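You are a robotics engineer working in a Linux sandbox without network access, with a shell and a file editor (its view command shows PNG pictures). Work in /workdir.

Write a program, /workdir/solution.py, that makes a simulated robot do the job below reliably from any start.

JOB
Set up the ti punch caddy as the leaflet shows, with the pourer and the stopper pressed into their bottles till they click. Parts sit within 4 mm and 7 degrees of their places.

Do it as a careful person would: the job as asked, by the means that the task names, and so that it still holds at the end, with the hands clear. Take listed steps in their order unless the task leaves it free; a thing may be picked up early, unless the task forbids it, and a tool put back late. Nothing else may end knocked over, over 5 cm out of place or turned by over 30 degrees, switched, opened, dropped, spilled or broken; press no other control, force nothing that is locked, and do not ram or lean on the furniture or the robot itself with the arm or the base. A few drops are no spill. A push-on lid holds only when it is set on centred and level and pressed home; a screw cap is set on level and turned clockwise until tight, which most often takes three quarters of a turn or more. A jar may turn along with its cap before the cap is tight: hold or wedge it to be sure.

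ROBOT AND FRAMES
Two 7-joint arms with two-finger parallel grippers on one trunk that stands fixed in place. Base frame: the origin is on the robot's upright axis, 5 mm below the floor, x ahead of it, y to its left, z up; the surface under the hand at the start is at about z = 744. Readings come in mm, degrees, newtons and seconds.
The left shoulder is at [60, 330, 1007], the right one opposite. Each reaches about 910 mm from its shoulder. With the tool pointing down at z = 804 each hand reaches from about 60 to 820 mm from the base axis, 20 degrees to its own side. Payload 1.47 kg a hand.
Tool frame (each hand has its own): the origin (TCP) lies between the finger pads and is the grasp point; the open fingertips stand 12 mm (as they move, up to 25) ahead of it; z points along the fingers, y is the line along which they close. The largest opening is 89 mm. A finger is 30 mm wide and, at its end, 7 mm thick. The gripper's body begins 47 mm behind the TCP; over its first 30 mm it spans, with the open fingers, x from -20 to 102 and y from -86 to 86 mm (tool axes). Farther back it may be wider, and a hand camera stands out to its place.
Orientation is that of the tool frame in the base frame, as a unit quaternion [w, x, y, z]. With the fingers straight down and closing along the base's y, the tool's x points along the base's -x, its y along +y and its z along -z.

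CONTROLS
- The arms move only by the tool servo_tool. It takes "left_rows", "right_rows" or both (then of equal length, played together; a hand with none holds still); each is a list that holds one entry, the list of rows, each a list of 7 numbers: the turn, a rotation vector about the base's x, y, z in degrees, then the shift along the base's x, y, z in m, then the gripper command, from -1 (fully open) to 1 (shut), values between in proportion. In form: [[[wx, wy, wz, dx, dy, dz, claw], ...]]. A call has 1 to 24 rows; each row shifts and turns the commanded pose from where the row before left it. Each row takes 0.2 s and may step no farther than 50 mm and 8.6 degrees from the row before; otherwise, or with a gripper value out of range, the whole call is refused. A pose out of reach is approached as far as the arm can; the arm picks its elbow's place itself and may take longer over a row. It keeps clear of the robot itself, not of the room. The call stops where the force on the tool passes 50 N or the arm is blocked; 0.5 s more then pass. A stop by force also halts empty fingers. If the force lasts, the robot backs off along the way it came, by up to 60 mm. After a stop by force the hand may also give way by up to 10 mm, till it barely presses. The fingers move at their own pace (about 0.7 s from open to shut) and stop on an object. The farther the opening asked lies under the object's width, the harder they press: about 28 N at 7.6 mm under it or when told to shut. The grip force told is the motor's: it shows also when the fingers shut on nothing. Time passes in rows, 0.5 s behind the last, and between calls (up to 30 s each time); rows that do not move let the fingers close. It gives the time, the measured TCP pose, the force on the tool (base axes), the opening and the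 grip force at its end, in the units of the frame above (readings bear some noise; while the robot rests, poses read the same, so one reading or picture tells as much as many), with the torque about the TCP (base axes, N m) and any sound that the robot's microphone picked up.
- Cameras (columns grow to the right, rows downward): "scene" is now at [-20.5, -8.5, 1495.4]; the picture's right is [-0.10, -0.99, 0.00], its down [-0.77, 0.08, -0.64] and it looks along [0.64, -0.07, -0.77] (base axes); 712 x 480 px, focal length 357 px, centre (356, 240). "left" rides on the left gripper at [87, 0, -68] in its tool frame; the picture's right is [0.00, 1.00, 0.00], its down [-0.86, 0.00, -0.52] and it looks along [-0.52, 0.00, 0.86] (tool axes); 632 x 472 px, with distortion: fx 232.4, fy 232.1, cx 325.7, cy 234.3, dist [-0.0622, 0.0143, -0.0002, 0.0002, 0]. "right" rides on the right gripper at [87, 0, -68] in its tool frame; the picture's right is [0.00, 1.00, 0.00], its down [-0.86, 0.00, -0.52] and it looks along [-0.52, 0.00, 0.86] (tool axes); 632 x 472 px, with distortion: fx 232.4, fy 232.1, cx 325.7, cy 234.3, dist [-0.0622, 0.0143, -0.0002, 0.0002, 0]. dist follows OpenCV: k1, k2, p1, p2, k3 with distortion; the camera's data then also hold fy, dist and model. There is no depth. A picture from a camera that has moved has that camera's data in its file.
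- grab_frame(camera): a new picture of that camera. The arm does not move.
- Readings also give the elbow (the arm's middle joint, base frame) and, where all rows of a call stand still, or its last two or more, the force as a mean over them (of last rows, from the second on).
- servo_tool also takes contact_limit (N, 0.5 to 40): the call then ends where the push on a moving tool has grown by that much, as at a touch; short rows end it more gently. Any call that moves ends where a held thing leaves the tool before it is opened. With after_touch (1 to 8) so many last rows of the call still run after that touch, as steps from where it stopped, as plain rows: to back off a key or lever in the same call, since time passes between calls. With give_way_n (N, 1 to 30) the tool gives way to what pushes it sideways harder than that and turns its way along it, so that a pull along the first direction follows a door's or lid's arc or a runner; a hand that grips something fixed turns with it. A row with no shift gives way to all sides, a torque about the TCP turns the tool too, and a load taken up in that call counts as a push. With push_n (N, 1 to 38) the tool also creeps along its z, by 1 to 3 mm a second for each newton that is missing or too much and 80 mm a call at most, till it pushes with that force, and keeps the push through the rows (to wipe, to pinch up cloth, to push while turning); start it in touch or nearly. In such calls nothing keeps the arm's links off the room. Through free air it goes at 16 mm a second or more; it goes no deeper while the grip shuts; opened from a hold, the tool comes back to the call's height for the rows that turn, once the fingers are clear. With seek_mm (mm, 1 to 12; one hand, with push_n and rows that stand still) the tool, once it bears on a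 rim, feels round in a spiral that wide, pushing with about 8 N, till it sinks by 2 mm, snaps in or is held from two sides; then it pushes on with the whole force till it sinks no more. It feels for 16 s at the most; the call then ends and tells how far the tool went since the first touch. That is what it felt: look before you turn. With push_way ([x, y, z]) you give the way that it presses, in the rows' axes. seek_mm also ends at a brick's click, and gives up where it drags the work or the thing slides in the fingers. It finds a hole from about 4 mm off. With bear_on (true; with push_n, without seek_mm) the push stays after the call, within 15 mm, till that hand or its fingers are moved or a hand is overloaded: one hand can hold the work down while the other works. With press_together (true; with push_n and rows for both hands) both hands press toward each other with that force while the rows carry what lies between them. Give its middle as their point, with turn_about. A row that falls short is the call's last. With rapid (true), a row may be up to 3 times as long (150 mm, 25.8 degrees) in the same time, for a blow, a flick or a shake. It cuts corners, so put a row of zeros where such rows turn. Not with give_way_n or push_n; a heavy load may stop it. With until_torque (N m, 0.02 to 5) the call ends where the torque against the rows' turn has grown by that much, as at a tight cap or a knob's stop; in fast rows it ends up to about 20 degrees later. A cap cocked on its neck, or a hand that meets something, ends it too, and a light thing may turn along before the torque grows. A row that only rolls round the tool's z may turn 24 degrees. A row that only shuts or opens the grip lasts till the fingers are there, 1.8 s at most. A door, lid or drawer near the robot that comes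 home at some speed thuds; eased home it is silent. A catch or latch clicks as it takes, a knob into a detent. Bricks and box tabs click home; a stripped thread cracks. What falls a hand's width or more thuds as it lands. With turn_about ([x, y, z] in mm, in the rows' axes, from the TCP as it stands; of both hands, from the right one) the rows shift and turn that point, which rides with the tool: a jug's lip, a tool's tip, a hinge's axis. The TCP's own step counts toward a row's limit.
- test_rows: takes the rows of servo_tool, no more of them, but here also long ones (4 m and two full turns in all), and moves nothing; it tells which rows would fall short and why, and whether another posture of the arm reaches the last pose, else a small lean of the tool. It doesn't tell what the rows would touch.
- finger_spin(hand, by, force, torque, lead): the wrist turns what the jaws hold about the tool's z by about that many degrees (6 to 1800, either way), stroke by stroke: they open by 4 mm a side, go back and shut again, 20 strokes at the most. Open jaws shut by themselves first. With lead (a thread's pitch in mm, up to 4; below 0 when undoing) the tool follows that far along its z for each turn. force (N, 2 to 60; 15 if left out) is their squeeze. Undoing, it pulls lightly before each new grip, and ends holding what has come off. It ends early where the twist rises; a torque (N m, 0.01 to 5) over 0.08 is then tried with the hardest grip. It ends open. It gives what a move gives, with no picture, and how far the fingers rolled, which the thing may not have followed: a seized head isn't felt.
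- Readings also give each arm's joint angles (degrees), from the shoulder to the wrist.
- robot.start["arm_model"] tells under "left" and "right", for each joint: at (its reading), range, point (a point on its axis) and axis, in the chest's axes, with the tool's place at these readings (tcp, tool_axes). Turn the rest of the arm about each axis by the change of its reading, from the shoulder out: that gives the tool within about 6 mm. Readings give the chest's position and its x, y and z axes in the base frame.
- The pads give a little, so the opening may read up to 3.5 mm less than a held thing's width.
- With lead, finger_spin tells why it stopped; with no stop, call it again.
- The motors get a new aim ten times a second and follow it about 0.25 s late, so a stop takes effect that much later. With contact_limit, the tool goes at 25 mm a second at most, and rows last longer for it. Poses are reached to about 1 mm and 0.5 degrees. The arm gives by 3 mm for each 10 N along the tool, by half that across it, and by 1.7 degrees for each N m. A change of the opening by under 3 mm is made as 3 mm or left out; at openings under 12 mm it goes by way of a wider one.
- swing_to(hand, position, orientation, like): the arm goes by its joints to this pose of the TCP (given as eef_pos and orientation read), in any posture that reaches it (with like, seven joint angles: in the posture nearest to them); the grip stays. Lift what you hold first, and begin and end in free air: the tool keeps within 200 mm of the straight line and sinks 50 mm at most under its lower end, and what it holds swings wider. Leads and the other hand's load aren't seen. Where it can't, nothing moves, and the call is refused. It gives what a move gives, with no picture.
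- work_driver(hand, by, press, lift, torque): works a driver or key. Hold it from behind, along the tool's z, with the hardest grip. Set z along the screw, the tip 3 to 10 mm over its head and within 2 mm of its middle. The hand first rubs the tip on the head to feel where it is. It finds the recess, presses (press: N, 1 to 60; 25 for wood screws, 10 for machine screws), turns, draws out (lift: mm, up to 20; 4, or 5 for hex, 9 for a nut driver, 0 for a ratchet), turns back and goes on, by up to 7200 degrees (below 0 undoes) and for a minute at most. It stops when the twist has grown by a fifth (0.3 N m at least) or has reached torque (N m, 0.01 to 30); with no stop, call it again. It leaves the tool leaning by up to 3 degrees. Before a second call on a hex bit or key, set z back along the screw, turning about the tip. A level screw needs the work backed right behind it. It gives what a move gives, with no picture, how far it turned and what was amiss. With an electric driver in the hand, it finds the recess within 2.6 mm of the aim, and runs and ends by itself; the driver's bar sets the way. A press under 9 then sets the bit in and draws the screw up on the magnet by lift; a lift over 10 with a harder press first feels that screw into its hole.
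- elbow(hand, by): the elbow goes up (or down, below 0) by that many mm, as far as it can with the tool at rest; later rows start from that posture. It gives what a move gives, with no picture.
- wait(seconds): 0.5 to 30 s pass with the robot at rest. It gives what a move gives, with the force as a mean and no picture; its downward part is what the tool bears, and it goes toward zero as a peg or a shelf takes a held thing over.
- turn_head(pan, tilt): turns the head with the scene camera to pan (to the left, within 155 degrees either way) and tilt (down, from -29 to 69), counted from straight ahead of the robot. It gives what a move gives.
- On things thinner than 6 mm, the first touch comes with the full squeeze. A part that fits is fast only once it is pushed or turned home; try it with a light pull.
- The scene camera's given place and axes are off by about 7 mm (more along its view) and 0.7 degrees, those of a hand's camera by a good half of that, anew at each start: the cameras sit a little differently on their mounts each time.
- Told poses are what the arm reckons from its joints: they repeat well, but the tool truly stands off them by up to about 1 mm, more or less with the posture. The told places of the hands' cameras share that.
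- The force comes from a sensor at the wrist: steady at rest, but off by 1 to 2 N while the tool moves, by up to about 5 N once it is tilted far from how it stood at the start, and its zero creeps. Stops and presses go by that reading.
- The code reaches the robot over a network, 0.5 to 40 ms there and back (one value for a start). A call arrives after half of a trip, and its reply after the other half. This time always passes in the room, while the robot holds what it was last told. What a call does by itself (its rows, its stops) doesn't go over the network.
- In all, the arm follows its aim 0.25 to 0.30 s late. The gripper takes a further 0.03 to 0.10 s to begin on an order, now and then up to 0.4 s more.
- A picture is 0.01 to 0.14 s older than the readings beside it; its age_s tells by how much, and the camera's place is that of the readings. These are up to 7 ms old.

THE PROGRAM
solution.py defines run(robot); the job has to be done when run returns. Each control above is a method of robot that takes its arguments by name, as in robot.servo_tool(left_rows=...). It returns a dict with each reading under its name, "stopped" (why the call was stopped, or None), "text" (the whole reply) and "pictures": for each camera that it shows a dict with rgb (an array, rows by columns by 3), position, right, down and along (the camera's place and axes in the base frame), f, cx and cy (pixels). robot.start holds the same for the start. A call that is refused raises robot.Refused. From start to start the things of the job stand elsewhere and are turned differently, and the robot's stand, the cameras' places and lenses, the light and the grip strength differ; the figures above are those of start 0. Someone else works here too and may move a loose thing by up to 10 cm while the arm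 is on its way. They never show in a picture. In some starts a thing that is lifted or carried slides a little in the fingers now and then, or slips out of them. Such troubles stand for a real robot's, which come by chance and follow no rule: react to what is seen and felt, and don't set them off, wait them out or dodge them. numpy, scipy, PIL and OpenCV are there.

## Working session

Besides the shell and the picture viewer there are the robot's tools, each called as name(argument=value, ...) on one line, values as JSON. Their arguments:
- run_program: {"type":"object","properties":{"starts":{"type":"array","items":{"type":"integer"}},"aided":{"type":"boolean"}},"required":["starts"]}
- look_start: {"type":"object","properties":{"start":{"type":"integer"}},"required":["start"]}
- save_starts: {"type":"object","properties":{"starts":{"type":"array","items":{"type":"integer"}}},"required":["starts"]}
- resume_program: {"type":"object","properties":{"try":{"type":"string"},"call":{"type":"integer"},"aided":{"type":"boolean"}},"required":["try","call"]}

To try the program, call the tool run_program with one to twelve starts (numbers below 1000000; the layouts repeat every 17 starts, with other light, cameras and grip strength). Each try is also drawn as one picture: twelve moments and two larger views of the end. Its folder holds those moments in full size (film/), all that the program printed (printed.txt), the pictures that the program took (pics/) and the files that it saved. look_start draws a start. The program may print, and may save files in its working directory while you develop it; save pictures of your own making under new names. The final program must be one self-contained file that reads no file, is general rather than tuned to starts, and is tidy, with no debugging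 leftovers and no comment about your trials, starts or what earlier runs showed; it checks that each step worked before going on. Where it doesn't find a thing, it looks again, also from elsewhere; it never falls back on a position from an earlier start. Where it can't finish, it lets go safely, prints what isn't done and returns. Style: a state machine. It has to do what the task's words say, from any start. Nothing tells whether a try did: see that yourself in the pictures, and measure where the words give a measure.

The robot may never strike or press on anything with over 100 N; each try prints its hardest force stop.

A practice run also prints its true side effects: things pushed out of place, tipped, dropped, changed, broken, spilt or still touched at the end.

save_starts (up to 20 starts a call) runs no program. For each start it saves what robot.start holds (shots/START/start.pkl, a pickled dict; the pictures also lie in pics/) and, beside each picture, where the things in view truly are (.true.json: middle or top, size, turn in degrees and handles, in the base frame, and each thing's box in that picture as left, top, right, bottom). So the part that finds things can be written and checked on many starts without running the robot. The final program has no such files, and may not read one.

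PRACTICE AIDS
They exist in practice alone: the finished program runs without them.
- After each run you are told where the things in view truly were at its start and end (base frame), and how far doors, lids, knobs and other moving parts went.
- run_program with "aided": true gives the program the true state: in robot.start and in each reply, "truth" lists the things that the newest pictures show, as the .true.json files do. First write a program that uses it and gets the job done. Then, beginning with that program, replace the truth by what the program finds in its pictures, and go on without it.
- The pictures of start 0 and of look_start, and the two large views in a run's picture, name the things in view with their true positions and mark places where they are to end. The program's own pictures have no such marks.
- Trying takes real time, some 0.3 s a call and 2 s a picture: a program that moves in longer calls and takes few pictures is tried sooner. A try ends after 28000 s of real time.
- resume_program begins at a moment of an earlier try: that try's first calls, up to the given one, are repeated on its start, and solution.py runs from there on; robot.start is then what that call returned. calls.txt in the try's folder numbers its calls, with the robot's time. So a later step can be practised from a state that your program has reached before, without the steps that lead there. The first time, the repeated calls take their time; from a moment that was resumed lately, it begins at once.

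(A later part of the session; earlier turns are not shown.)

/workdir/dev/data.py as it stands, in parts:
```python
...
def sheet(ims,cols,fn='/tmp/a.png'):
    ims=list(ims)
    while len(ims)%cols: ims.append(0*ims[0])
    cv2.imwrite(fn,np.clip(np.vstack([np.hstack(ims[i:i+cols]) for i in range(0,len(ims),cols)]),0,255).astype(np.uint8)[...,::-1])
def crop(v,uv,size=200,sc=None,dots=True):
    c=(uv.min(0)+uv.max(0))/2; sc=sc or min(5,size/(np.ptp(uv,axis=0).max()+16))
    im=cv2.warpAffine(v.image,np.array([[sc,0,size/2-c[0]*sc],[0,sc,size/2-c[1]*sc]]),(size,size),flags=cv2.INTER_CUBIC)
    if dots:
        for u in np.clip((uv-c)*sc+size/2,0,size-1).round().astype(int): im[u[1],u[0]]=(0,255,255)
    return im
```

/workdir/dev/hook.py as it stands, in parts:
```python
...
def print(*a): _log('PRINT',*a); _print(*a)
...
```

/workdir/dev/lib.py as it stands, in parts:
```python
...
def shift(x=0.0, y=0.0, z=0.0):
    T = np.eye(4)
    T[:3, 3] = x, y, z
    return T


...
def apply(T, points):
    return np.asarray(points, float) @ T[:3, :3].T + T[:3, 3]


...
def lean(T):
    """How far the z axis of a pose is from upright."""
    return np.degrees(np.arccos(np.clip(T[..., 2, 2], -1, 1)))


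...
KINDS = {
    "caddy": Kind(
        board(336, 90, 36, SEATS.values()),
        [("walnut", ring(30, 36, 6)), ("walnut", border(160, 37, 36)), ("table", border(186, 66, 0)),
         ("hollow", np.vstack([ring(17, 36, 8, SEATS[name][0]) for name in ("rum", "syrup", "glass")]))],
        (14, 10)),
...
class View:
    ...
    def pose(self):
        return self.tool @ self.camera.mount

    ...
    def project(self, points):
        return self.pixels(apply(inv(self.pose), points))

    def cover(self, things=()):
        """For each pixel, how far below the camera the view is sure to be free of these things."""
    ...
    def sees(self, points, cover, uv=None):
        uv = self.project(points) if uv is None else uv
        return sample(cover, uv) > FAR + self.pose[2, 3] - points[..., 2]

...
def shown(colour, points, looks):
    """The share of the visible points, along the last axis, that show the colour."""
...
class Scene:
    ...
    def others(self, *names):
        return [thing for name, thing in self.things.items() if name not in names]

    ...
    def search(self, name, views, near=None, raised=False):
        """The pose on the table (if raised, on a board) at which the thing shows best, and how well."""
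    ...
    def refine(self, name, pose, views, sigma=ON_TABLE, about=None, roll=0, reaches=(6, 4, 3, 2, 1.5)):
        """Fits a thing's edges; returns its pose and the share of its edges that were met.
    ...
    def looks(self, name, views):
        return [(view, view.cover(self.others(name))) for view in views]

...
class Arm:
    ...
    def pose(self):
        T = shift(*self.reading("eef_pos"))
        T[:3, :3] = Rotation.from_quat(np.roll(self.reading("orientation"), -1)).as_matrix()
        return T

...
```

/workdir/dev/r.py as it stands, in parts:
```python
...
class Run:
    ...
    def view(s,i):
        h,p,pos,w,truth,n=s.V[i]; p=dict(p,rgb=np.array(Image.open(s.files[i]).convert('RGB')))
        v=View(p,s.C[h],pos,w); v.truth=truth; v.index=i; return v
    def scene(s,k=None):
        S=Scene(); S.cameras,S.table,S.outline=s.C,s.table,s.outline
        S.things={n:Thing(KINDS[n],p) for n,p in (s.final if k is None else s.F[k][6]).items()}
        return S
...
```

```bash
cd /workdir && cat src/10_base* src/35_things* src/40_view*; ls runs | tail -15; cat dev/r.py
```

```text
import itertools
from collections import Counter
from dataclasses import dataclass, replace
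from enum import Enum, auto
from functools import cached_property, lru_cache, reduce

import cv2
import numpy as np
from scipy.spatial import cKDTree
from scipy.spatial.transform import Rotation

HANDS = ("left", "right")
UP = np.array([0.0, 0.0, 1.0])


# ---------------------------------------------------------------- geometry
# Lengths are in mm and angles in degrees. A pose is a 4 x 4 matrix.

def unit(v):
    v = np.asarray(v, float)
    return v / np.maximum(np.linalg.norm(v, axis=-1, keepdims=True), 1e-12)


def dot(a, b):
    return (a * b).sum(-1)


def wrap(angle, period=360.0):
    return (angle + period / 2) % period - period / 2


def shift(x=0.0, y=0.0, z=0.0):
    T = np.eye(4)
    T[:3, 3] = x, y, z
    return T


def turn(axis, angle):
    """The pose (or poses, for an array of angles) turned about "x", "y" or "z"."""
    a = np.radians(angle)
    i, j = {"x": (1, 2), "y": (2, 0), "z": (0, 1)}[axis]
    T = np.zeros(np.shape(a) + (4, 4)) + np.eye(4)
    T[..., i, i] = T[..., j, j] = np.cos(a)
    T[..., j, i] = np.sin(a)
    T[..., i, j] = -np.sin(a)
    return T


def inv(T):
    return np.linalg.inv(T)


def apply(T, points):
    return np.asarray(points, float) @ T[:3, :3].T + T[:3, 3]


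def nudged(T, step):
    """T shifted by step[:3] and turned about its own origin by step[3:], in outer axes."""
    out = T.copy()
    out[:3, :3] = cv2.Rodrigues(np.radians(np.asarray(step[3:], float)))[0] @ T[:3, :3]
    out[:3, 3] += step[:3]
    return out


def difference(A, B):
    """The step for which nudged(A, step) is B."""
    spin = Rotation.from_matrix(B[:3, :3] @ A[:3, :3].T).as_rotvec(degrees=True)
    return np.r_[B[:3, 3] - A[:3, 3], spin]


def heading(v):
    return float(np.degrees(np.arctan2(v[1], v[0])))


def lean(T):
    """How far the z axis of a pose is from upright."""
    return np.degrees(np.arccos(np.clip(T[..., 2, 2], -1, 1)))


def pointing(azimuth, tilt):
    """Tool attitude: fingers `tilt` from straight down toward `azimuth`, camera on top."""
    return turn("z", azimuth) @ turn("y", -tilt) @ turn("x", 180)


def ring(radius, z, count, x=0.0):
    a = np.arange(count) * 2 * np.pi / count
    return np.c_[x + radius * np.cos(a), radius * np.sin(a), np.full(count, float(z))]


def line(a, b, count, trim=0.0):
    return np.asarray(a, float) + np.linspace(trim, 1 - trim, count)[:, None] * np.subtract(b, a)


# ------------------------------------------------------------------ things

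@dataclass(eq=False)
class Kind:
    """What is known of a thing beforehand, in its own frame."""
    shape: Shape
    probes: list                    # (colour, points); the first does not depend on its turn
    pitch: tuple                    # steps of the search for it, in mm and degrees
    rests: tuple = (np.eye(4),)     # the ways it can rest on the table
    look: Shape = None              # what shows in pictures, where that is not its shape
    label: tuple = None             # the radius and the weights of its label

    @property
    def tall(self):
        return self.shape.cloud[:, 2].max() > 100

    def rests_like(self, pose):
        """The rests that lean about like the pose, the likest first."""
        rests = sorted(self.rests, key=lambda rest: -dot(rest[2, :3], pose[2, :3]))
        return [rest for rest in rests if abs(lean(rest) - lean(rests[0])) < 9]

    def resting(self, rest):
        return shift(z=-apply(rest, self.shape.cloud)[:, 2].min()) @ rest


@dataclass(eq=False)
class Thing:
    kind: Kind
    pose: np.ndarray


def spine(low, high, count=4):
    return line(low * UP, high * UP, count)


def border(x, y, z, count=8):
    ends = [line((s * x, -y / 2, z), (s * x, y / 2, z), 3) for s in (-1, 1)]
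    return np.vstack(ends + [line((-x, s * y, z), (x, s * y, z), count) for s in (-1, 1)])


def board(length, depth, height, holes=()):
    return Shape([Slab(length, (-depth / 2, height), (depth / 2, height), height, 6)],
                 [round_edge(r, height, int(8 + r), x) for x, r in holes])


def bottle(radius, shoulder, neck_radius, neck, top, level, liquid, label):
    body = [Cone(0, shoulder, radius), Cone(shoulder, neck, radius, neck_radius), Cone(neck, top, neck_radius)]
    marks = [round_edge(radius - 3.8, level, 48), round_edge(neck_radius, top - 4, 24),
             round_edge(neck_radius - 0.2, top, 12)]
    probes = [(liquid, ring(radius - 8, level, 8)), ("foil", spine(neck - 6, neck + 8)),
              ("not table", spine(top - 8, top, 2))]
    return Kind(Shape(body), probes, (8, 15), (np.eye(4), LYING @ shift(z=-level)),
                Shape([Cone(neck, top - 4, neck_radius)], marks), (radius + 0.2, label))


def page(across, heights):
    return np.vstack([line((-across, 0.56 * z - 97, z), (across, 0.56 * z - 97, z), 6) for z in heights])


LYING = turn("y", 90)
SEATS = {"rum": (-121.2, 26.85), "syrup": (-47.2, 22.1), "lime": (19.1, 27.0),
         "glass": (88.8, 23.4), "stick": (144.2, 3.95)}
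BEND, SPOUT = (-1.7, 0, 43), (-12.1, 0, 60)
PRONGS = ring(14.8, 191.4, 5)

# A label spans LABEL_ARC to either side of its bottle's -y. It is told from the glass by the tones
# at some heights, weighted as here: on the label their sum exceeds LABEL_LEVEL.
LABEL_ARC, LABEL_LEVEL = 70, 0.27
RUM_LABEL = {39: (-1.2, 0, -1.4), 43: (-1.2, 0, -1.4), 49: (0, 0, 1.15), 52: (0, 0, 1.15)}
SYRUP_LABEL = dict.fromkeys((32, 42, 47), (0.47, -1.4, 0.83))

KINDS = {
    "caddy": Kind(
        board(336, 90, 36, SEATS.values()),
        [("walnut", ring(30, 36, 6)), ("walnut", border(160, 37, 36)), ("table", border(186, 66, 0)),
         ("hollow", np.vstack([ring(17, 36, 8, SEATS[name][0]) for name in ("rum", "syrup", "glass")]))],
        (14, 10)),
    "leaflet": Kind(
        Shape([Slab(420, (0.56 * z - 97, z), (0.56 * z - 60, z + 66), 2, 15) for z in range(1, 200, 66)]
              + [Slab(420, (-97, 2), (97, 2), 2, 30), Slab(260, (15, 200), (97, 2), 2, 30)]),
        [("paper", ring(30, 170, 4)), ("paper", page(200, (10, 90, 170, 255))),
         ("not paper", np.vstack([page(200, (-18, 283)), page(228, (40, 130, 220))[[0, 5, 6, 11, 12, 17]]]))],
        (25, 10), look=Shape([Slab(420, (-97, 2), (51, 265), 2, 15)])),
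    "block": Kind(
        board(180, 52, 29),
        [("pale", ring(16, 29, 6)), ("pale", border(85, 21, 29)), ("not pale", border(106, 42, 15))],
        (8, 10)),
    "rum": bottle(26, 108, 12.6, 140, 170, 97.6, "amber", RUM_LABEL),
    "syrup": bottle(21, 75, 11.3, 102.5, 125, 69.8, "ruby", SYRUP_LABEL),
    "lime": Kind(
        Shape([Dome(25.4, 24)], colour="lime", slack=2),
        [("lime", ring(18, 6, 8)), ("not lime", ring(34, 6, 8))],
        (8, 360)),
    "stopper": Kind(
        Shape([Cone(-14.5, -13, 5, 6), Cone(-13, 0, 6), Cone(0, 12.5, 11.9), Cone(12.5, 14, 11.9, 10.5)]),
        [("red", spine(6, 8, 2)), ("red", ring(8, 8, 6)), ("cork", spine(-13, -8, 3))],
        (5, 20), tuple(turn("y", a) @ shift(z=-7) for a in (90, 180))),
    "pourer": Kind(
        Shape([Cone(-17.6, -15.5, 5.6, 6.9), Cone(-15.5, 0, 6.9), Cone(0, 12, 12.75), Cone(12, 16.5, 12.3, 4),
               Cone(16.5, 38, 4.1, 3.55), Cone(38, BEND, 3.55, 3.35), Cone(BEND, SPOUT, 3.35, 2.3, 3)]),
        [("black", ring(7, 5, 4)), ("black", np.vstack([ring(9, 5, 6), spine(-16, -8)])),
         ("steel", np.vstack([spine(22, 42), line(BEND, SPOUT, 4, 0.15)])),
         ("not black", np.vstack([ring(21, 5, 8), ring(8, 28, 4), spine(-30, -26, 2)]))],
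        (5, 8), tuple(LYING @ turn("z", a) @ shift(z=-5) for a in (148, -148))),
    "stick": Kind(
        Shape([Cone(0, 4, 2.2, 3.6), Cone(4, 185.5, 3.6)] + [Cone(185.5, p, 1.75, weight=1.5) for p in PRONGS]),
        [("pale", spine(90, 94, 2)), ("pale", spine(20, 180, 9)), ("cork", ring(9, 189, 5)),
         ("cork", spine(3, 8, 2)), ("not cork", spine(-9, -5, 2)),
         ("not cork", np.vstack([ring(14, z, 4)[1::2] for z in (10, 60, 110, 160)]))],
        (5, 4), (turn("y", 86.6) @ shift(z=-92), turn("y", 87.4) @ turn("z", 36) @ shift(z=-92))),
    "glass": Kind(
        Shape([Cone(0, 70, 21, 28)]),
        [("rim", ring(27.5, 67, 12)), ("rim", ring(27.5, 67, 30)),
         ("not rim", np.vstack([ring(17, 67, 8), ring(38, 67, 12)])), ("table", ring(14, 50, 6))],
        (4, 20), (np.eye(4), turn("y", 84.3) @ shift(z=-68)),
        Shape([], [round_edge(28, 70, 48), round_edge(27.25, 62.8, 32)])),
}


@dataclass
class Part:
    """Where a part belongs, and how it can be held.

    A hold is the tool's tilt from the part's axis, a height on that axis, and how far that point
    lies from the fingertips and from the pads' lower side. A pinch only serves to move a lying
    part to a better spot: it is a height on the axis, the width there, and the jaws' skew.
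    """
    base: str                       # the thing that takes it
    seat: np.ndarray                # its pose in that thing's frame
    depth: float                    # how far it goes in
    entered: float                  # the height over its seat below which it may be let go
    period: int                     # the turn after which it looks the same; 0 if it is round
    width: float                    # at a hold
    holds: list
    pinches: tuple = ()
    cap: float = 0                  # the height at which it is pressed home, if it has to be
    twists: tuple = ()              # its holds once it is seated, where those differ
    soft: bool = False

    @property
    def shallow(self):
        """Whether its height does not tell if it is in its seat or on the rim."""
        return self.depth < self.entered


def neck_holds(z, half):
    shares = (0, 1, 2), (15, 0.9, 1.5), (30, 0.85, 1.1), (45, 0.85, 0.85), (60, 1.1, 0.85), (75, 1.3, 0.9)
    return [(tilt, z, half * tip, min(half * side, 15)) for tilt, tip, side in shares]


def collar_holds(z):
    return [(90, z, 9, 8), (75, z, 5.5, 13), (60, z, 6, 22), (45, z, 6, 23), (25, z, 4, 10), (0, z, 5, 15)]


PARTS = {
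    "rum": Part("caddy", shift(SEATS["rum"][0], 0, 14), 24, 10, 360, 24.6, neck_holds(158, 12)),
    "pourer": Part("rum", shift(z=170), 18, 13.5, 360, 25.6, collar_holds(6),
                   [(6, 25.6, 0), (6, 28, 25), (-10, 13.8, 0), (30, 6.4, 0)], 15,
                   [(0, 6, 3.5, 15), (15, 6, 3, 10), (30, 7, 4, 8), (45, 7, 4, 6), (90, 6, 9, 3.5)]),
    "syrup": Part("caddy", shift(SEATS["syrup"][0], 0, 18), 20, 9, 360, 22.2, neck_holds(116, 9)),
    "stopper": Part("syrup", shift(z=125), 15, 11, 0, 23.6, collar_holds(7),
                    [(8, 23.6, 0), (-9, 12, 0), (7, 27, 30), (7, 26.5, 45),
                     (1.3, 32, 60), (0.7, 32, 70), (0.2, 30.5, 80), (0, 29, 90)], 14),
    "lime": Part("caddy", shift(SEATS["lime"][0], 0, 33), 5, 9, 0, 51,
                 [(0, 6, 3, 15), (15, 7.5, 3, 8), (30, 8.5, 4, 6), (45, 9.2, 5, 5), (60, 8.6, 6, 4)], soft=True),
    "glass": Part("caddy", shift(SEATS["glass"][0], 0, 24), 14, 7, 0, 56,
                  [(tilt, 68, 16, 15) for tilt in range(0, 61, 15)] + [(75, 54, 14, 15), (90, 50, 14, 15)]),
    "stick": Part("caddy", shift(SEATS["stick"][0], 0, 7), 31, 15, 72, 7,
                  [(90, 125, 6.5, 15), (90, 100, 5, 15), (75, 145, 5.5, 19), (60, 150, 5.5, 23)],
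                  [(150, 7, 0), (110, 7, 0), (70, 7, 0)]),
}

# From where a seated part is measured: the height looked at, the camera's distance and elevation,
# its best bearings in the part's frame, and the least number of such views.
AROUND = range(0, 360, 30)
SIGHTS = {
    "rum": (90, 180, 42, (-25, -155), 1),
    "pourer": (25, 105, 42, (150, 210, 180, 300, 330), 2),
    "syrup": (60, 160, 42, (-25, -155), 1),
    "stopper": (5, 130, 55, AROUND, 0),
    "lime": (10, 150, 45, AROUND, 2),
    "glass": (55, 170, 62, AROUND, 0),
    "stick": (175, 120, 55, AROUND, 1),
}


# ------------------------------------------------------------------- views

FAR = 1000.0

# Ranges of redness, blueness and lightness, as logarithms and against the table's own colour.
COLOURS = {
    "table": ((-0.7, 0.17), (-0.22, 0.3), (-1.3, 0.7)),
    "walnut": ((0.5, 1.1), (-0.55, 0.0), (-0.75, 0.1)),
    "hollow": ((0.4, 1.3), (-1.0, 0.1), (-4.0, -0.65)),
    "pale": ((0.3, 0.62), (-0.45, -0.13), (-0.25, 0.9)),
    "cork": ((0.33, 1.0), (-0.8, -0.13), (-1.0, 0.9)),
    "paper": ((0.25, 0.62), (-0.16, 0.14), (-0.35, 0.9)),
    "amber": ((0.42, 0.8), (-1.5, -0.45), (-0.1, 0.7)),
    "ruby": ((0.7, 1.2), (-0.7, 0.1), (-0.85, -0.2)),
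    "foil": ((0.15, 0.65), (-1.3, -0.55), (-1.0, -0.3)),
    "black": ((0.05, 0.65), (-0.3, 0.25), (-4.0, -0.5)),
    "steel": ((0.15, 0.55), (-0.14, 0.4), (-0.75, 0.9)),
    "lime": ((-0.5, 0.24), (-3.0, -0.45), (-0.9, 0.7)),
    "red": ((1.15, 4.0), (-1.2, 0.5), (-3.0, 0.0)),
}


def sample(image, uv):
    """The image's values at pixel positions of shape (..., 2); zero outside the image."""
    flat = np.clip(uv, -9, 9999).reshape(-1, 2).astype(np.float32)
    grid = np.resize(flat, (len(flat) // 512 + 1, 512, 2))
    values = cv2.remap(image, grid, None, cv2.INTER_LINEAR)
    return values.reshape(-1, *image.shape[2:])[:len(flat)].reshape(uv.shape[:-1] + image.shape[2:])


class Camera:
    """Where a hand's camera sits on the tool: as it is told, and as it is measured."""

    def __init__(self):
        self.told = shift(87.5, 0.3, -68.7) @ turn("y", -31.13) @ turn("z", 90)
        self.mount = self.told


class View:
    """One picture of a hand's camera, with the state of that hand."""

    def __init__(self, picture, camera, position, width):
        self.camera, self.width = camera, width
        axes = Rotation.from_matrix(np.c_[picture["right"], picture["down"], picture["along"]])
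        self.tool = shift(*position)
        self.tool[:3, :3] = axes.as_matrix() @ camera.told[:3, :3].T
        self.focal = np.array([picture["f"], picture.get("fy", picture["f"])])
        self.centre = np.array([picture["cx"], picture["cy"]])
        self.distortion = picture.get("dist", np.zeros(5))
        self.image = cv2.GaussianBlur(picture["rgb"].astype(np.float32), (0, 0), 0.6)
        self.maps = {}

    @cached_property
    def tones(self):
        """Redness, blueness and lightness of each pixel against the table, the teal expanse."""
        red, green, blue = cv2.split(np.log(self.image + 4))
        tones = np.array([red - green, blue - green, green])
        teal = (tones[0] < -0.11) & (np.abs(tones[1] + 0.15) < 0.18) & (green > 3.7)
        if teal.sum() < 500:
            return tones - np.float32([-0.22, -0.14, 4.75])[:, None, None]
        return tones - np.median(tones[:, teal], axis=1)[:, None, None]

    def colour(self, name):
        """How much each pixel is of that colour, from 0 to 1."""
        if name not in self.maps:
            if name.startswith("not "):
                found = 1 - self.colour(name[4:])
            elif name == "rim":
                dull = self.tones[2] + self.tones[1] - self.tones[0]
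                ridge = cv2.morphologyEx(dull, cv2.MORPH_BLACKHAT, np.ones((7, 7)))
                found = np.clip(4 * ridge - 0.2, 0, 1)
            else:
                inside = [np.minimum(tone - low, high - tone)
                          for tone, (low, high) in zip(self.tones, COLOURS[name])]
                found = np.clip(np.min(inside, axis=0) / 0.12 + 0.5, 0, 1)
            self.maps[name] = cv2.GaussianBlur(found, (0, 0), 0.7)
        return self.maps[name]

    @property
    def pose(self):
        return self.tool @ self.camera.mount

    def pixels(self, points):
        """Where points, given in the camera's frame, appear."""
        k1, k2, p1, p2, _ = self.distortion
        depth = np.maximum(points[..., 2], 1)
        x, y = points[..., 0] / depth, points[..., 1] / depth
        r2 = np.minimum(x * x + y * y, 5)
        gain = 1 + (k1 + k2 * r2) * r2 + 2 * (p1 * y + p2 * x)
        return np.stack([x * gain + p2 * r2, y * gain + p1 * r2], axis=-1) * self.focal + self.centre

    def project(self, points):
        return self.pixels(apply(inv(self.pose), points))

    def cover(self, things=()):
        """For each pixel, how far below the camera the view is sure to be free of these things."""
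        height = self.pose[2, 3]
        hulls = [(height - hull[:, 2].max(), hull) for thing in things
                 for hull in (apply(thing.pose, piece.hull) for piece in thing.kind.shape.pieces)]
        hulls += [(-FAR, apply(self.tool, corners(solid))) for solid in gripper(self.width)[:9]]
        free = np.zeros(self.image.shape[:2], np.float32)
        free[3:-3, 3:-3] = 2 * FAR
        for drop, hull in sorted(hulls, key=lambda entry: -entry[0]):
            local = apply(inv(self.pose), hull)
            if local[:, 2].min() > 5:
                outline = cv2.convexHull(self.pixels(local).round().astype(np.int32))
                cv2.fillConvexPoly(free, outline, FAR + drop)
        return cv2.erode(free, np.ones((5, 5)))

    def sees(self, points, cover, uv=None):
        uv = self.project(points) if uv is None else uv
        return sample(cover, uv) > FAR + self.pose[2, 3] - points[..., 2]

    def cross_edge(self, uv, normal, reach, colour):
        """The offset and strength of the likeliest edge along each normal, of that colour if one is named."""
        steps = np.arange(-reach - 1, reach + 1.01, 0.5)
        across = uv[:, None] + normal[:, None] * steps[:, None]
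        sideways = normal[:, None, ::-1] * (-1, 1)
        profile = sum(sample(self.image, across + k * sideways) for k in (-1, 0, 1)) / 3
        slope = np.linalg.norm(profile[:, 2:] - profile[:, :-2], axis=2)
        if colour:
            sides = [sample(self.colour(colour), across[:, 1:-1] + k * normal[:, None]) for k in (-2.5, 2.5)]
            slope *= np.clip(3 * np.abs(sides[0] - sides[1]) - 0.5, 0, 1)
        before, here, after = slope[:, :-2], slope[:, 1:-1], slope[:, 2:]
        peaks = here * (here >= before) * (here >= after)
        merit = peaks / (peaks + 12) * np.exp(-(steps[2:-2] / reach) ** 2)
        best = np.arange(len(uv)), merit.argmax(1)
        bend = np.minimum(before - 2 * here + after, -1e-6)
        return steps[2:-2][best[1]] + 0.25 * np.clip((before - after) / bend, -1, 1)[best], peaks[best]


def fit_edges(tracks, place, sigma, reaches):
    """Finds the x, about zero within sigma, that lays the shapes' edges on the pictures' edges.

    tracks lists (view, shape, cover), and place(x) each shape's pose in its camera's frame.
    Returns x and the share of the visible edges that were met.
    """
    sigma = np.maximum(sigma, 1e-4)
    x = np.zeros(len(sigma))
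    for reach in reaches:
        points, normals, found, weights, near = [], [], [], [], []
        for (view, shape, cover), T in zip(tracks, place(x)):
            edge = shape.edges(inv(T)[:3, 3])
            if cover is not None:
                edge = edge[view.sees(apply(view.pose @ T, edge[:, :3]), cover)]
            uv = view.pixels(apply(T, edge[:, :3]))
            normal = unit(view.pixels(apply(T, edge[:, :3] + 0.1 * edge[:, 3:])) - uv)[:, ::-1] * (1, -1)
            offset, strength = view.cross_edge(uv, normal, reach, shape.colour)
            points.append(edge[:, :3])
            normals.append(normal)
            found.append(uv + normal * offset[:, None])
            weights.append(np.clip((strength - 3) / 15, 0, 1))
            near.append(np.maximum(0.9, shape.slack * view.focal[0] / apply(T, edge[:, :3])[:, 2]))
        normals, found, weights = np.vstack(normals), np.vstack(found), np.hstack(weights)

        def misses(x):
            uv = [track[0].pixels(apply(T, p)) for track, T, p in zip(tracks, place(x), points)]
            return dot(np.vstack(uv) - found, normals)

        miss = misses(x)
        J = np.stack([(misses(x + 1e-3 * e) - miss) / 1e-3 for e in np.eye(len(x))], axis=1)
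        step = np.zeros(len(x))
        for _ in range(8):
            w = 4 * weights / (1 + ((miss + J @ step) / (reach / 3)) ** 2) ** 2
            H = J.T @ (J * w[:, None]) + np.diag(sigma ** -2)
            step = -np.linalg.solve(H, J.T @ (w * miss) + x / sigma ** 2)
        x = x + step
    met = (np.abs(miss + J @ step) < np.hstack(near)) & (weights > 0.1)
    return x, met.sum() / max(len(met), 12)


030_start11
030_start16
030_start33
031_start33
032_start33
033_start102
033_start103
033_start104
033_start105
033_start106
033_start108
033_start110
033_start111
033_start115
033_start116
from data import *
from PIL import Image
class Run:
    def __init__(s,tag):
        s.d=sorted(glob.glob(f'/workdir/runs/*{tag}' if '_' in tag else f'/workdir/runs/*_start{tag}'))[-1]
        s.V,s.F,s.M,s.table,s.outline,s.final,s.replies=pickle.load(open(s.d+'/log.pkl','rb'))
        s.files=[f for f in sorted(glob.glob(s.d+'/pics/*.png'),key=lambda f:int(f.split('/')[-1].split('_')[0])) if '/000_' not in f and 'scene' not in f]
        s.C={h:Camera() for h in HANDS}
        for h in HANDS: s.C[h].mount=s.M[h]
    @lru_cache(None)
    def view(s,i):
        h,p,pos,w,truth,n=s.V[i]; p=dict(p,rgb=np.array(Image.open(s.files[i]).convert('RGB')))
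        v=View(p,s.C[h],pos,w); v.truth=truth; v.index=i; return v
    def scene(s,k=None):
        S=Scene(); S.cameras,S.table,S.outline=s.C,s.table,s.outline
        S.things={n:Thing(KINDS[n],p) for n,p in (s.final if k is None else s.F[k][6]).items()}
        return S
    def crops(s,k,size=260,last=3,pose=None):
        name,p0,vi,a,kw,res,_=s.F[k]; S=s.scene(k); out=[]; P=res[0] if pose is None else pose
        for i in vi[-last:]:
            v=s.view(i); e=(KINDS[name].look or KINDS[name].shape).edges(apply(inv(P),v.pose[:3,3])); W=apply(P,e[:,:3])
            ok=v.sees(W,v.cover(S.others(name))); uv=v.project(W[ok] if ok.sum()>3 else W)
            im=crop(v,uv,size,sc=min(5,size/(np.ptp(np.clip(v.project(W),0,632),axis=0).max()+30))); cv2.putText(im,f'{k} {name} v{i}',(3,14),0,.45,(255,255,255)); out.append(im)
        return out
if __name__=='__main__':
    ims=[]
    for a in sys.argv[1:]:
        tag,ks=a.split(':'); R=Run(tag)
        for k in ks.split(','): ims+=[R.view(int(k[1:])).image] if k[0]=='v' else R.crops(int(k))
    sheet(ims,min(len(ims),5 if ims[0].shape[0]<400 else 2))
```

```bash
cd /workdir && cat runs/033_start103/printed.txt | head -60; cd dev && python -c "
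from r import *
R=Run('033_start103'); print(len(R.V))
sheet([R.view(i).image for i in (0,1,3,8,9,12)],2)
"; cat data.py
```

```text
Not found: syrup.
Not done: the rum is not set; the pourer is not set; the syrup is not set; the stopper is not set; the lime is not set; the glass is not set; the stick is not set.
time 71 calls 58 pics 18 cpu 37
18
from lib import *
import pickle,glob,time,sys
np.set_printoptions(precision=2,suppress=True,linewidth=190)
NAMES={'rum':'small rum bottle','syrup':'small syrup bottle','pourer':'rum pourer','stopper':'syrup stopper','lime':'serving lime','glass':'small punch glass','stick':'forked swizzle stick','caddy':'punch caddy','block':'drying block','leaflet':'leaflet'}
STARTS=list(range(17))+[33]
def load(s):
    L,T=pickle.load(open(glob.glob(f'/workdir/runs/01[12]_start{s}/log.pkl')[0],'rb'))
    C={h:Camera() for h in HANDS}
    return C,[View(p,C[h],r[h+'_eef_pos'],r[h+'_gripper_width']) for h,r,p in L],{k:T[n] for k,n in NAMES.items() if n in T}
def sheet(ims,cols,fn='/tmp/a.png'):
    ims=list(ims)
    while len(ims)%cols: ims.append(0*ims[0])
    cv2.imwrite(fn,np.clip(np.vstack([np.hstack(ims[i:i+cols]) for i in range(0,len(ims),cols)]),0,255).astype(np.uint8)[...,::-1])
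def crop(v,uv,size=200,sc=None,dots=True):
    c=(uv.min(0)+uv.max(0))/2; sc=sc or min(5,size/(np.ptp(uv,axis=0).max()+16))
    im=cv2.warpAffine(v.image,np.array([[sc,0,size/2-c[0]*sc],[0,sc,size/2-c[1]*sc]]),(size,size),flags=cv2.INTER_CUBIC)
    if dots:
        for u in np.clip((uv-c)*sc+size/2,0,size-1).round().astype(int): im[u[1],u[0]]=(0,255,255)
    return im
```

View /tmp/a.png

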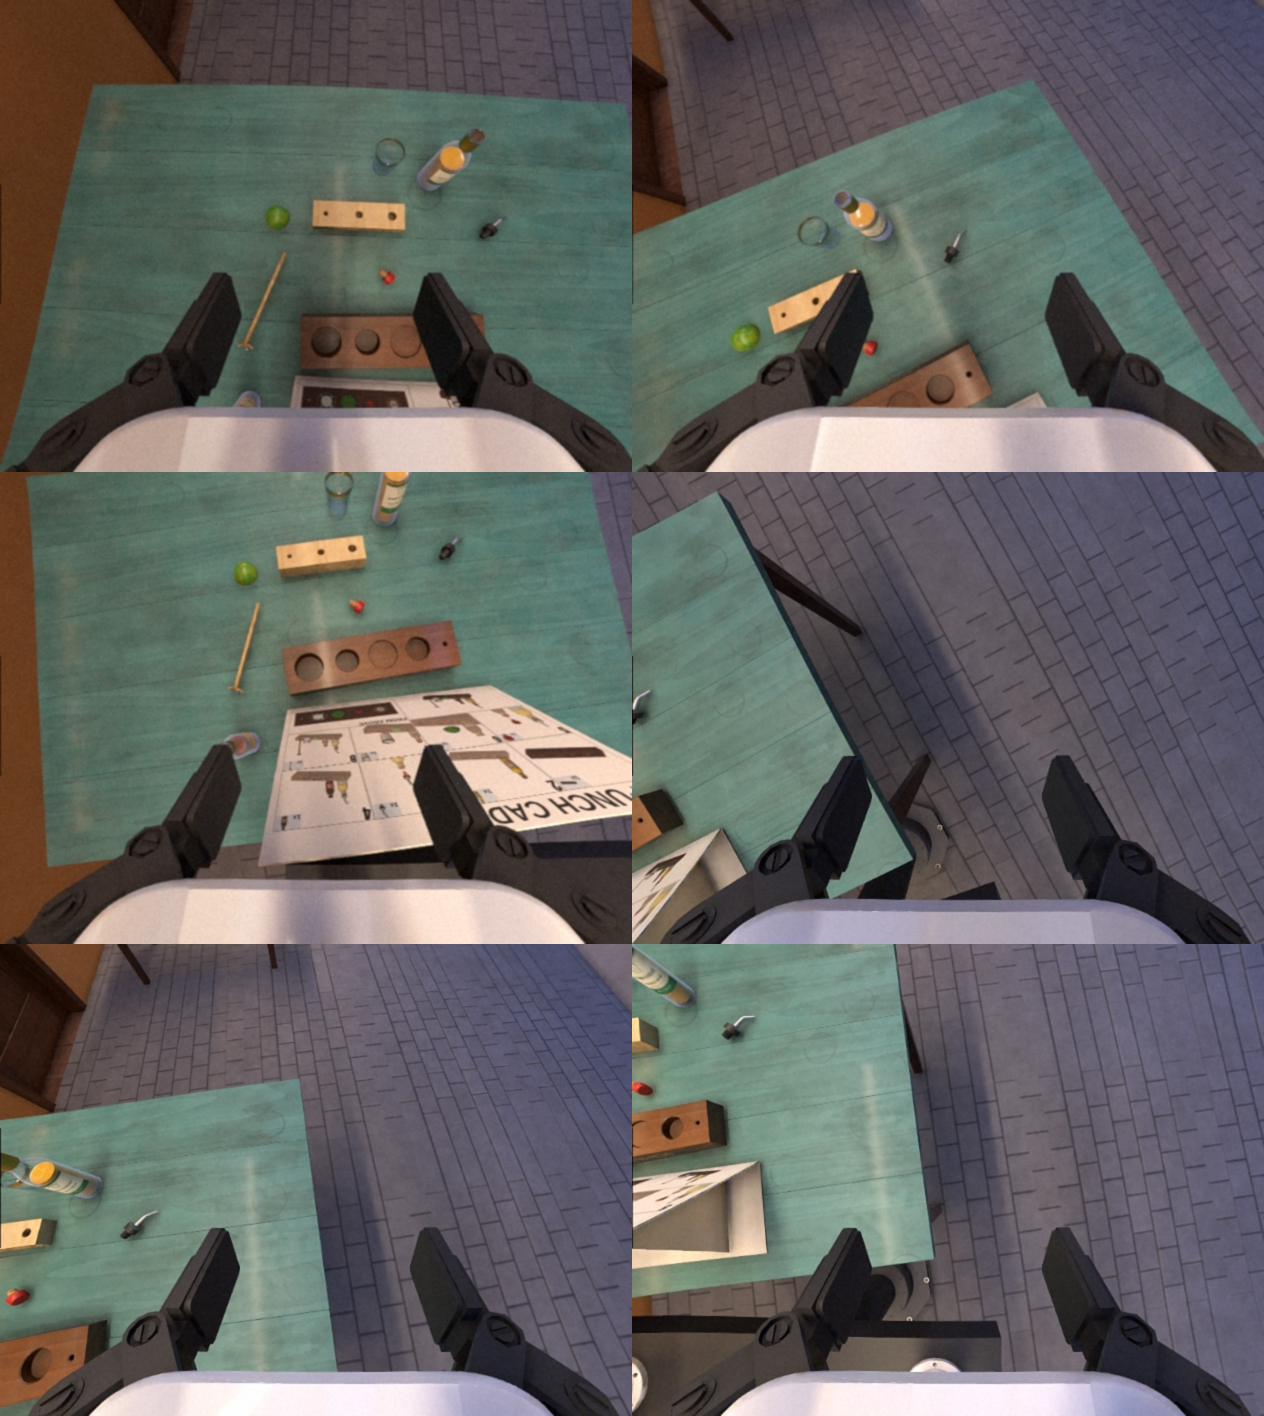

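```bash
cd /workdir/dev && cat > s1.py <<'E'
from r import *
R=Run('033_start103'); S=R.scene(); V=[R.view(i) for i in range(18)]
print(S.things.keys(), S.table)
P=shift(409,534,S.table)
ims=[]
for v in V:
    pts=apply(P,KINDS['syrup'].shape.cloud); ok=v.sees(pts,v.cover(S.others('syrup')))
    if ok.mean()>0.05:
        print(v.index,ok.mean(),v.pose[:3,3],[shown(c,apply(P,p)[None],S.looks('syrup',[v])) for c,p in KINDS['syrup'].probes])
        ims.append(crop(v,v.project(np.vstack([apply(P,p) for c,p in KINDS['syrup'].probes])),260,sc=4))
for vs in (V[:8],V):
    p,sc=S.search('syrup',vs); print(p[:3,3],lean(p),sc); q,m=S.refine('syrup',p,vs); print(q[:3,3],m)
    print(S.refine('syrup',P,vs))
sheet(ims,4)
E
python s1.py; cat ../src/70_arm*
```

```text
dict_keys(['caddy', 'leaflet', 'block', 'rum', 'lime', 'stopper', 'pourer', 'stick', 'glass']) 746.1869455993251
0 0.058333333333333334 [ 678.8   433.92 1216.27] [array([0.3]), array([0.3]), array([0.3])]
3 0.6138888888888889 [ 449.7   380.17 1214.84] [array([0.1]), array([0.3]), array([0.3])]
6 0.18888888888888888 [ 501.24 -105.27 1215.49] [array([0.89]), array([0.3]), array([0.3])]
10 0.3 [ 652.25  -25.93 1215.05] [array([0.3]), array([0.3]), array([0.3])]
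13 1.0 [ 596.16  533.07 1211.85] [array([0.02]), array([0.01]), array([1.])]
16 0.875 [ 441.84  185.69 1197.93] [array([0.8]), array([0.64]), array([1.])]
17 0.6333333333333333 [ 448.9   380.42 1214.17] [array([0.13]), array([0.3]), array([0.3])]
[345.27 643.44 767.08] 90.0 0.45519461904038416
[351.39 643.18 767.08] 0.5555555555555556
(array([[  1.  ,  -0.  ,   0.  , 409.65],
       [  0.  ,   1.  ,  -0.  , 533.8 ],
       [ -0.  ,   0.  ,   1.  , 746.19],
       [  0.  ,   0.  ,   0.  ,   1.  ]]), np.float64(0.9333333333333333))
[516.32 162.63 767.08] 90.0 0.4299870506510012
[512.93 155.75 767.08] 0.45588235294117646
(array([[  1.  ,  -0.  ,   0.  , 409.57],
       [  0.  ,   1.  ,   0.  , 534.24],
       [ -0.  ,  -0.  ,   1.  , 746.19],
       [  0.  ,   0.  ,   0.  ,   1.  ]]), np.float64(0.7901907356948229))
# -------------------------------------------------------------------- arms

OPEN = 89.0


class Trouble(Exception):
    """A step did not work."""


class Arm:
    """One arm with its hand and camera, and its latest readings."""

    def __init__(self, robot, hand, scene):
        self.robot, self.hand, self.scene = robot, hand, scene
        self.side = 1 if hand == "left" else -1
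        self.kinematics = Kinematics(robot.start["arm_model"][hand], robot.start["chest position"])
        self.reply = robot.start
        self.aim, self.opening = self.pose, OPEN        # as last commanded
        self.other = None

    def reading(self, name):
        return np.array(self.reply[f"{self.hand}_{name}"], float)

    @property
    def pose(self):
        T = shift(*self.reading("eef_pos"))
        T[:3, :3] = Rotation.from_quat(np.roll(self.reading("orientation"), -1)).as_matrix()
        return T

    @property
    def joints(self):
        return self.reading("joint angles")

    @property
    def width(self):
        return float(self.reading("gripper_width"))

    @property
    def gripping(self):
        return self.width > 3 and self.reading("gripper_force") > 2

    @cached_property
    def parked(self):
        """The posture in which the arm waits while the other one works."""
        return self.lookout(*PARK)

    @cached_property
    def parked_cloud(self):
        F = self.kinematics.frames(self.parked)
        return np.vstack([apply(F[k], grid(zip(s[:3] - s[3:6], s[:3] + s[3:6]), 45))
                          for k, solids in {**LINK_SOLIDS, 7: gripper(OPEN)}.items() for s in solids])

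    def look(self):
        self.reply = self.robot.wait(seconds=0.5)
        picture = self.robot.grab_frame(camera=self.hand)["pictures"][self.hand]
        return View(picture, self.scene.cameras[self.hand], self.reading("eef_pos"), self.width)

    def rows(self, steps):
        claw = 1 - 2 * self.opening / OPEN
        rows = [[*map(float, s[3:]), *(float(d) / 1000 for d in s[:3]), claw] for s in steps]
        return {f"{self.hand}_rows": [rows]}

    def reaches(self, poses):
        steps = [difference(a, b) for a, b in zip((self.aim, *poses), poses)]
        return "every row is in reach" in self.robot.test_rows(**self.rows(steps))["text"]

    def step(self, steps, **options):
        """Plays steps of shift and turn; false if something stopped them."""
        for k in range(0, len(steps), 24):
            self.reply = self.robot.servo_tool(**self.rows(steps[k:k + 24]), **options)
            if self.reply["stopped"]:
                self.aim = self.pose
                return False
        self.aim = reduce(nudged, steps, self.aim)
        return True

    def move(self, *poses, pace=15, **options):
        """Goes straight through the poses, by `pace` mm a row."""
        steps = []
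        for a, b in zip((self.aim, *poses), poses):
            way = difference(a, b)
            count = 1 + int(max(np.linalg.norm(way[:3]) / pace, np.linalg.norm(way[3:]) / 6))
            steps += [way / count] * count
        return self.step(steps, **options)

    def jaws(self, opening):
        opening = float(np.clip(opening, 0, OPEN))
        if opening != self.opening:
            self.opening = opening
            self.step(np.zeros((2, 6)))

    def grip(self, width, gently):
        """Shuts the jaws on a thing of that width, or closes them in steps till they just press."""
        for opening in np.arange(width - 5, width - 12, -3) if gently else (0,):
            self.jaws(opening)
            if self.reading("gripper_force") > 5:
                break

    def feel_home(self):
        """Rubs the held part about till it sinks into a recess too shallow to tell by the height."""
        start = self.pose
        self.step(np.zeros((2, 6)), push_n=3, seek_mm=3, push_way=[0, 0, -1])
        self.aim = self.pose
        self.move(shift(*(start - self.pose)[:2, 3] / 2, 0.5) @ self.pose)

    def push_till_click(self):
        """Pushes straight down, ever harder, while keeping the tool from straying; true at a click."""
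        rest, spot, force = self.reading("ft_force"), self.pose[:3, 3], np.zeros(3)
        while force[2] < MOST_PUSH - 2 and self.pose[2, 3] > spot[2] - 14:
            lag = (self.aim - self.pose)[:3, 3]
            way = 0.3 * force + 0.7 * (spot - self.pose[:3, 3])
            way[2] = -np.clip((MOST_PUSH - force[2]) / 3, 1, 4)
            if lag[2] < -MOST_LAG:
                way = lag * min(MOST_PUSH / max(force[2], 1) - 1, 1)
            free = self.step([np.r_[way, 0, 0, 0]])
            if any(sound in str(self.reply.get("heard")) for sound in ("snap", "click")):
                return True
            if not free:
                break
            force = self.reading("ft_force") - rest
        return False

    def swing(self, posture):
        """Goes to a posture by the joints; false where that is refused."""
        T = self.kinematics.tool(posture)
        quaternion = np.roll(Rotation.from_matrix(T[:3, :3]).as_quat(), 1)
        try:
            self.reply = self.robot.swing_to(hand=self.hand, position=T[:3, 3].tolist(),
                                             orientation=quaternion.tolist(), like=posture.tolist())
        except self.robot.Refused:
            return False
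        self.aim = self.pose
        return True

    def assume(self, posture):
        """Goes to a posture; by rows where the wrist is to bend up, as a swing may flip it there."""
        count = 2 + int(np.abs(posture - self.joints).max() / 10)
        way = self.kinematics.tool(line(self.joints, posture, min(count, 24))[1:])
        if (posture[5] < 5 and self.reaches(way)) or not self.swing(posture):
            if self.move(*way, pace=25) and self.astray(posture, 12):
                self.swing(posture)
        if self.reply["stopped"] or np.abs(difference(self.pose, way[-1])).max() > 6:
            self.aim = self.pose
            raise Trouble(f"the {self.hand} arm did not arrive ({self.reply['stopped']})")

    def travel(self, posture, opening=None, held=None):
        """Goes to a posture by a free route, with that opening or with the named part in the hand."""
        space = Space(self.scene, self, [held])
        if opening is not None:
            if min(space.hand_room(self.pose, w) for w in np.linspace(self.width, opening, 4)[1:].round()) < 0:
                self.park()
            self.jaws(opening)
        load = held and (KINDS[held].shape, inv(self.pose) @ self.scene.things[held].pose)
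        for tries_left in (2, 1, 0):
            routes = (space.route(self.joints, posture, self.width, load, margin) for margin in (None, 9, 2))
            route = next(filter(None, routes), None)
            if route is None:
                raise Trouble(f"the {self.hand} arm has no free way")
            for stop in route:
                self.assume(stop)
                if held:
                    self.scene.things[held].pose = self.pose @ load[1]
                if tries_left and self.astray(stop) and not np.allclose(stop, posture):
                    break
            else:
                return

    def astray(self, posture, limit=120):
        """Whether a link of the arm stands far from where the posture has it."""
        return np.ptp(self.kinematics.frames([posture, self.joints])[..., :3, 3], axis=0).max() > limit

    def lookout(self, x, y, azimuth, tilt):
        """The posture for a pose high over the table; y and azimuth count toward the arm's own side."""
        Q, awkward = self.kinematics.postures(shift(x, self.side * y, HIGH) @ pointing(self.side * azimuth, tilt))
        return Q[awkward.argmin()]

    def park(self):
        if np.abs(difference(self.pose, self.kinematics.tool(self.parked))).max() > 6 or self.astray(self.parked):
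            self.travel(self.parked)
```

View /tmp/a.png

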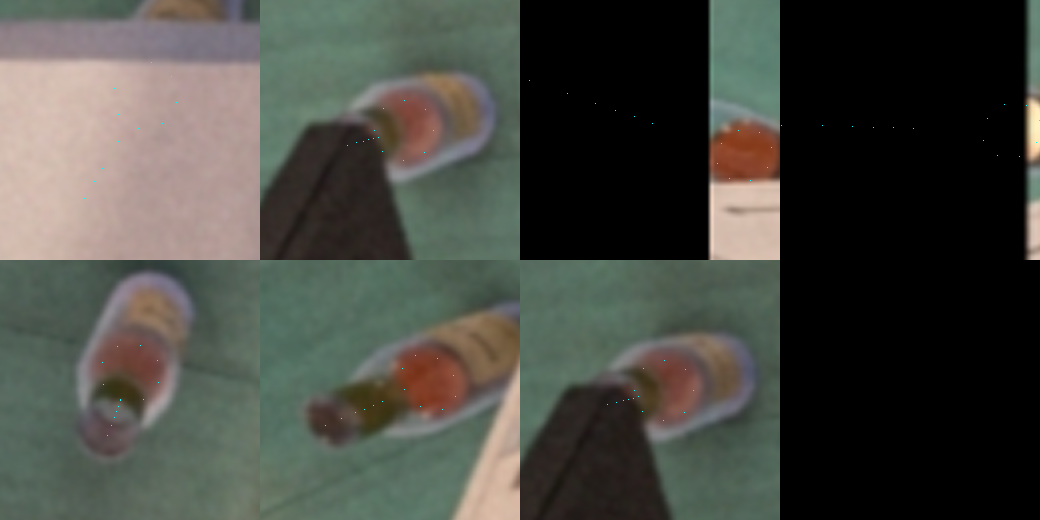

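```bash
cd /workdir/dev && cat t5.py hook.py; ls -d ../runs/*/log.pkl | sed 's/.*runs.//;s/.log.pkl//' | tr '\n' ' '; python -c "
from r import *
R=Run('033_start103'); print(R.V[0][4][:2])"
```

```text
from data import *
CEN={'caddy':19,'block':15,'leaflet':132,'rum':85,'syrup':62,'lime':12,'glass':35,'stick':97,'stopper':-.5,'pourer':(-1.1,0,21.7)}
def centre(n,P): c=CEN[n]; return apply(P,np.array(c) if np.ndim(c) else c*UP)
def survey(s,log=True):
    C,V,T=load(s); S=Scene(); S.cameras=C; t0=time.time(); out=[S.orient(V)]
    for n in KINDS:
        if not S.find(n,V): out.append(n.upper()+' MISSING'); continue
        P=S.things[n].pose; e=(centre(n,P)-T[n]['centre'])[:2]-1 if n in T else [np.nan]*2
        out.append(f'{n[:4]} {100*S.evidence(n,P,V):.0f}/{100*S.refine(n,P,V,reaches=(1.5,))[1]:.0f} {np.hypot(*e):.1f}')
    if log: print(s,f'{time.time()-t0:.0f}s',*out,flush=True)
    return S,V,T
if __name__=='__main__':
    from multiprocessing import Pool
    def f(s):
        S,V,T=survey(s); pickle.dump(({n:t.pose for n,t in S.things.items()},S.table,S.outline,{h:c.mount for h,c in S.cameras.items()}),open(f'/tmp/S{s}.pkl','wb'))
    cv2.setNumThreads(1)
    Pool(2).map(f,[int(a) for a in sys.argv[1:]] or STARTS,1)
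# ---- dev hooks
import pickle as _pk, time as _tm, traceback as _tb
np.set_printoptions(precision=1,suppress=True,linewidth=200)
_NAMES={'rum':'small rum bottle','syrup':'small syrup bottle','pourer':'rum pourer','stopper':'syrup stopper','lime':'serving lime','glass':'small punch glass','stick':'forked swizzle stick','caddy':'punch caddy','block':'drying block','leaflet':'leaflet'}
_CEN={'caddy':19,'block':15,'leaflet':132,'rum':85,'syrup':62.5,'lime':12,'glass':35,'stick':97,'stopper':-.5,'pourer':(-1.1,0,21.7)}
_LOG=[];_VIEWS=[];_FITS=[];_ST={'n':0,'t':0,'truth':{}}
_print=print
def _log(*a): _LOG.append(f"[{_ST['n']} {_ST['t']:.0f}s] "+' '.join(str(x) for x in a))
def print(*a): _log('PRINT',*a); _print(*a)
class _R:
    def __init__(s,r): s.r=r; s.start=r.start; s.Refused=r.Refused
    def __getattr__(s,k):
        def f(**a):
            _ST['n']+=1
            try: o=getattr(s.r,k)(**a)
            except s.Refused as e: _log('REFUSED',e,np.array(a.get('like')),np.array(a.get('position'))); raise
            _ST['t']=o.get('time',_ST['t'])
            if k=='grab_frame':
                _ST['truth']={t['name']:t for t in o.get('truth') or []}; _ST['pic']=o['pictures'][a['camera']]; return o
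            if k=='test_rows': _log('   test',o['text'][:150].replace('\n',' ')); return o
            if k=='wait' and 'heard' not in o: return o
            h=a.get('hand') or ('left' if 'left_rows' in a else 'right')
            d=np.sum(a[h+'_rows'][0],0)[3:6]*1000 if k=='servo_tool' else np.abs(np.subtract(a['like'],o[h+'_joint angles'])).max().round() if k=='swing_to' else ''
            _log('   ',k[:5],h[0],d,{x:y for x,y in a.items() if x in('contact_limit','seek_mm')} or '','p',o[h+'_eef_pos'],'f',o[h+'_ft_force'],'w',o[h+'_gripper_width'],'g',round(o[h+'_gripper_force']),o['stopped'] or '',*(f'{x}={o[x]}' for x in o if x=='heard' or 'went' in x))
            return o
        return f
def _wrap(c,n,post=None,pre=None):
    g=getattr(c,n)
    def f(s,*a,**k):
        if pre: pre(s,*a,**k)
        o=g(s,*a,**k)
        if post: post(s,o,*a,**k)
        return o
    setattr(c,n,f)
def _look(s,v):
    v.index=len(_VIEWS); v.truth=_ST['truth']; p=dict(_ST['pic']); p['rgb']=None
    _VIEWS.append((s.hand,p,s.reading('eef_pos'),s.width,v.truth,_ST['n']))
_wrap(Arm,'look',_look)
def _err(n,P,T):
    t=T.get(_NAMES[n]); c=_CEN[n]
    if not t: return ''
    return f"TRUE-err {apply(P,np.array(c) if np.ndim(c) else c*UP)-t['centre']} yaw {wrap(heading(P[:,0])-t['yaw']):.0f} tilt {lean(P):.0f}/{t['tilt']}"
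def _ref(s,o,name,pose,views,*a,**k):
    _log('  fit',len(_FITS),name,[v.index for v in views][-3:],'d',difference(pose,o[0]),f'met {o[1]:.2f} ev {s.evidence(name,o[0],views):.2f}',_err(name,o[0],views[-1].truth))
    _FITS.append((name,pose,[v.index for v in views],a,k,o,{n:t.pose for n,t in s.things.items()}))
_wrap(Scene,'refine',_ref)
_wrap(Scene,'search',lambda s,o,n,*a,**k:_log('  search',n,None if o[0] is None else o[0][:3,3],round(o[1],2)))
_wrap(Scene,'read_label',lambda s,o,n,v:KINDS[n].label and _log('  label',n,o,f'misturn {s.misturn(n):.1f}',_err(n,s.things[n].pose,v[-1].truth)))
def _desc(T): return f'{heading(T[:3,2]+1e-3*T[:3,0]):.0f}/{(180-lean(T))*np.sign(T[2,0]+1e-3):.0f}'
for _s in State:
    if _s is not State.DONE: _wrap(Job,_s.name.lower(),pre=lambda s,_s=_s:_log(_s.name,s.name))
_wrap(Job,'plan',lambda s,o:s.transfer and _log('  plan',s.transfer.name,s.transfer.arm.hand,f'cost {s.transfer.cost:.1f} w {s.transfer.width}',_desc(s.thing.pose@s.transfer.grasp),'>',_desc(s.transfer.target@s.transfer.grasp),s.thing.pose[:3,3],s.transfer.target[:3,3]))
def run(robot):
    job=Job(_R(robot)); t0=_tm.process_time()
    try: job.run()
    except Exception: print(_tb.format_exc())
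    print(f"time {_ST['t']:.0f} calls {_ST['n']} pics {len(_VIEWS)} cpu {_tm.process_time()-t0:.0f}")
    open('log.txt','w').write('\n'.join(_LOG)+'\n')
    _pk.dump((_VIEWS,_FITS,{h:c.mount for h,c in job.scene.cameras.items()},job.scene.table,job.scene.outline,{n:t.pose for n,t in job.scene.things.items()},[a.reply for a in job.arms]),open('log.pkl','wb'))
005_start6 006_start6 010_start6 011_start0 011_start1 011_start2 011_start3 011_start4 011_start5 011_start6 011_start7 011_start8 012_start10 012_start11 012_start12 012_start13 012_start14 012_start15 012_start16 012_start33 012_start9 013_start6 013_start9 014_start6 014_start9 015_start6 015_start9 016_start6 017_start4 017_start5 017_start6 017_start9 018_start5 019_start4 019_start5 019_start6 019_start9 020_start9 021_start9 022_start11 022_start13 022_start4 022_start5 022_start8 022_start9 023_start5 024_start0 024_start1 024_start2 024_start3 024_start6 024_start7 025_start10 025_start11 025_start12 025_start14 025_start15 025_start16 025_start7 027_start10 027_start11 027_start12 027_start5 027_start7 028_start11 028_start16 030_start11 030_start16 030_start33 033_start102 033_start103 033_start104 033_start105 033_start106 033_start108 033_start110 033_start111 033_start115 033_start116 Traceback (most recent call last):
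  File "<string>", line 3, in <module>
    R=Run('033_start103'); print(R.V[0][4][:2])
                                 ~~~~~~~~~^^^^
KeyError: slice(None, 2, None)
```

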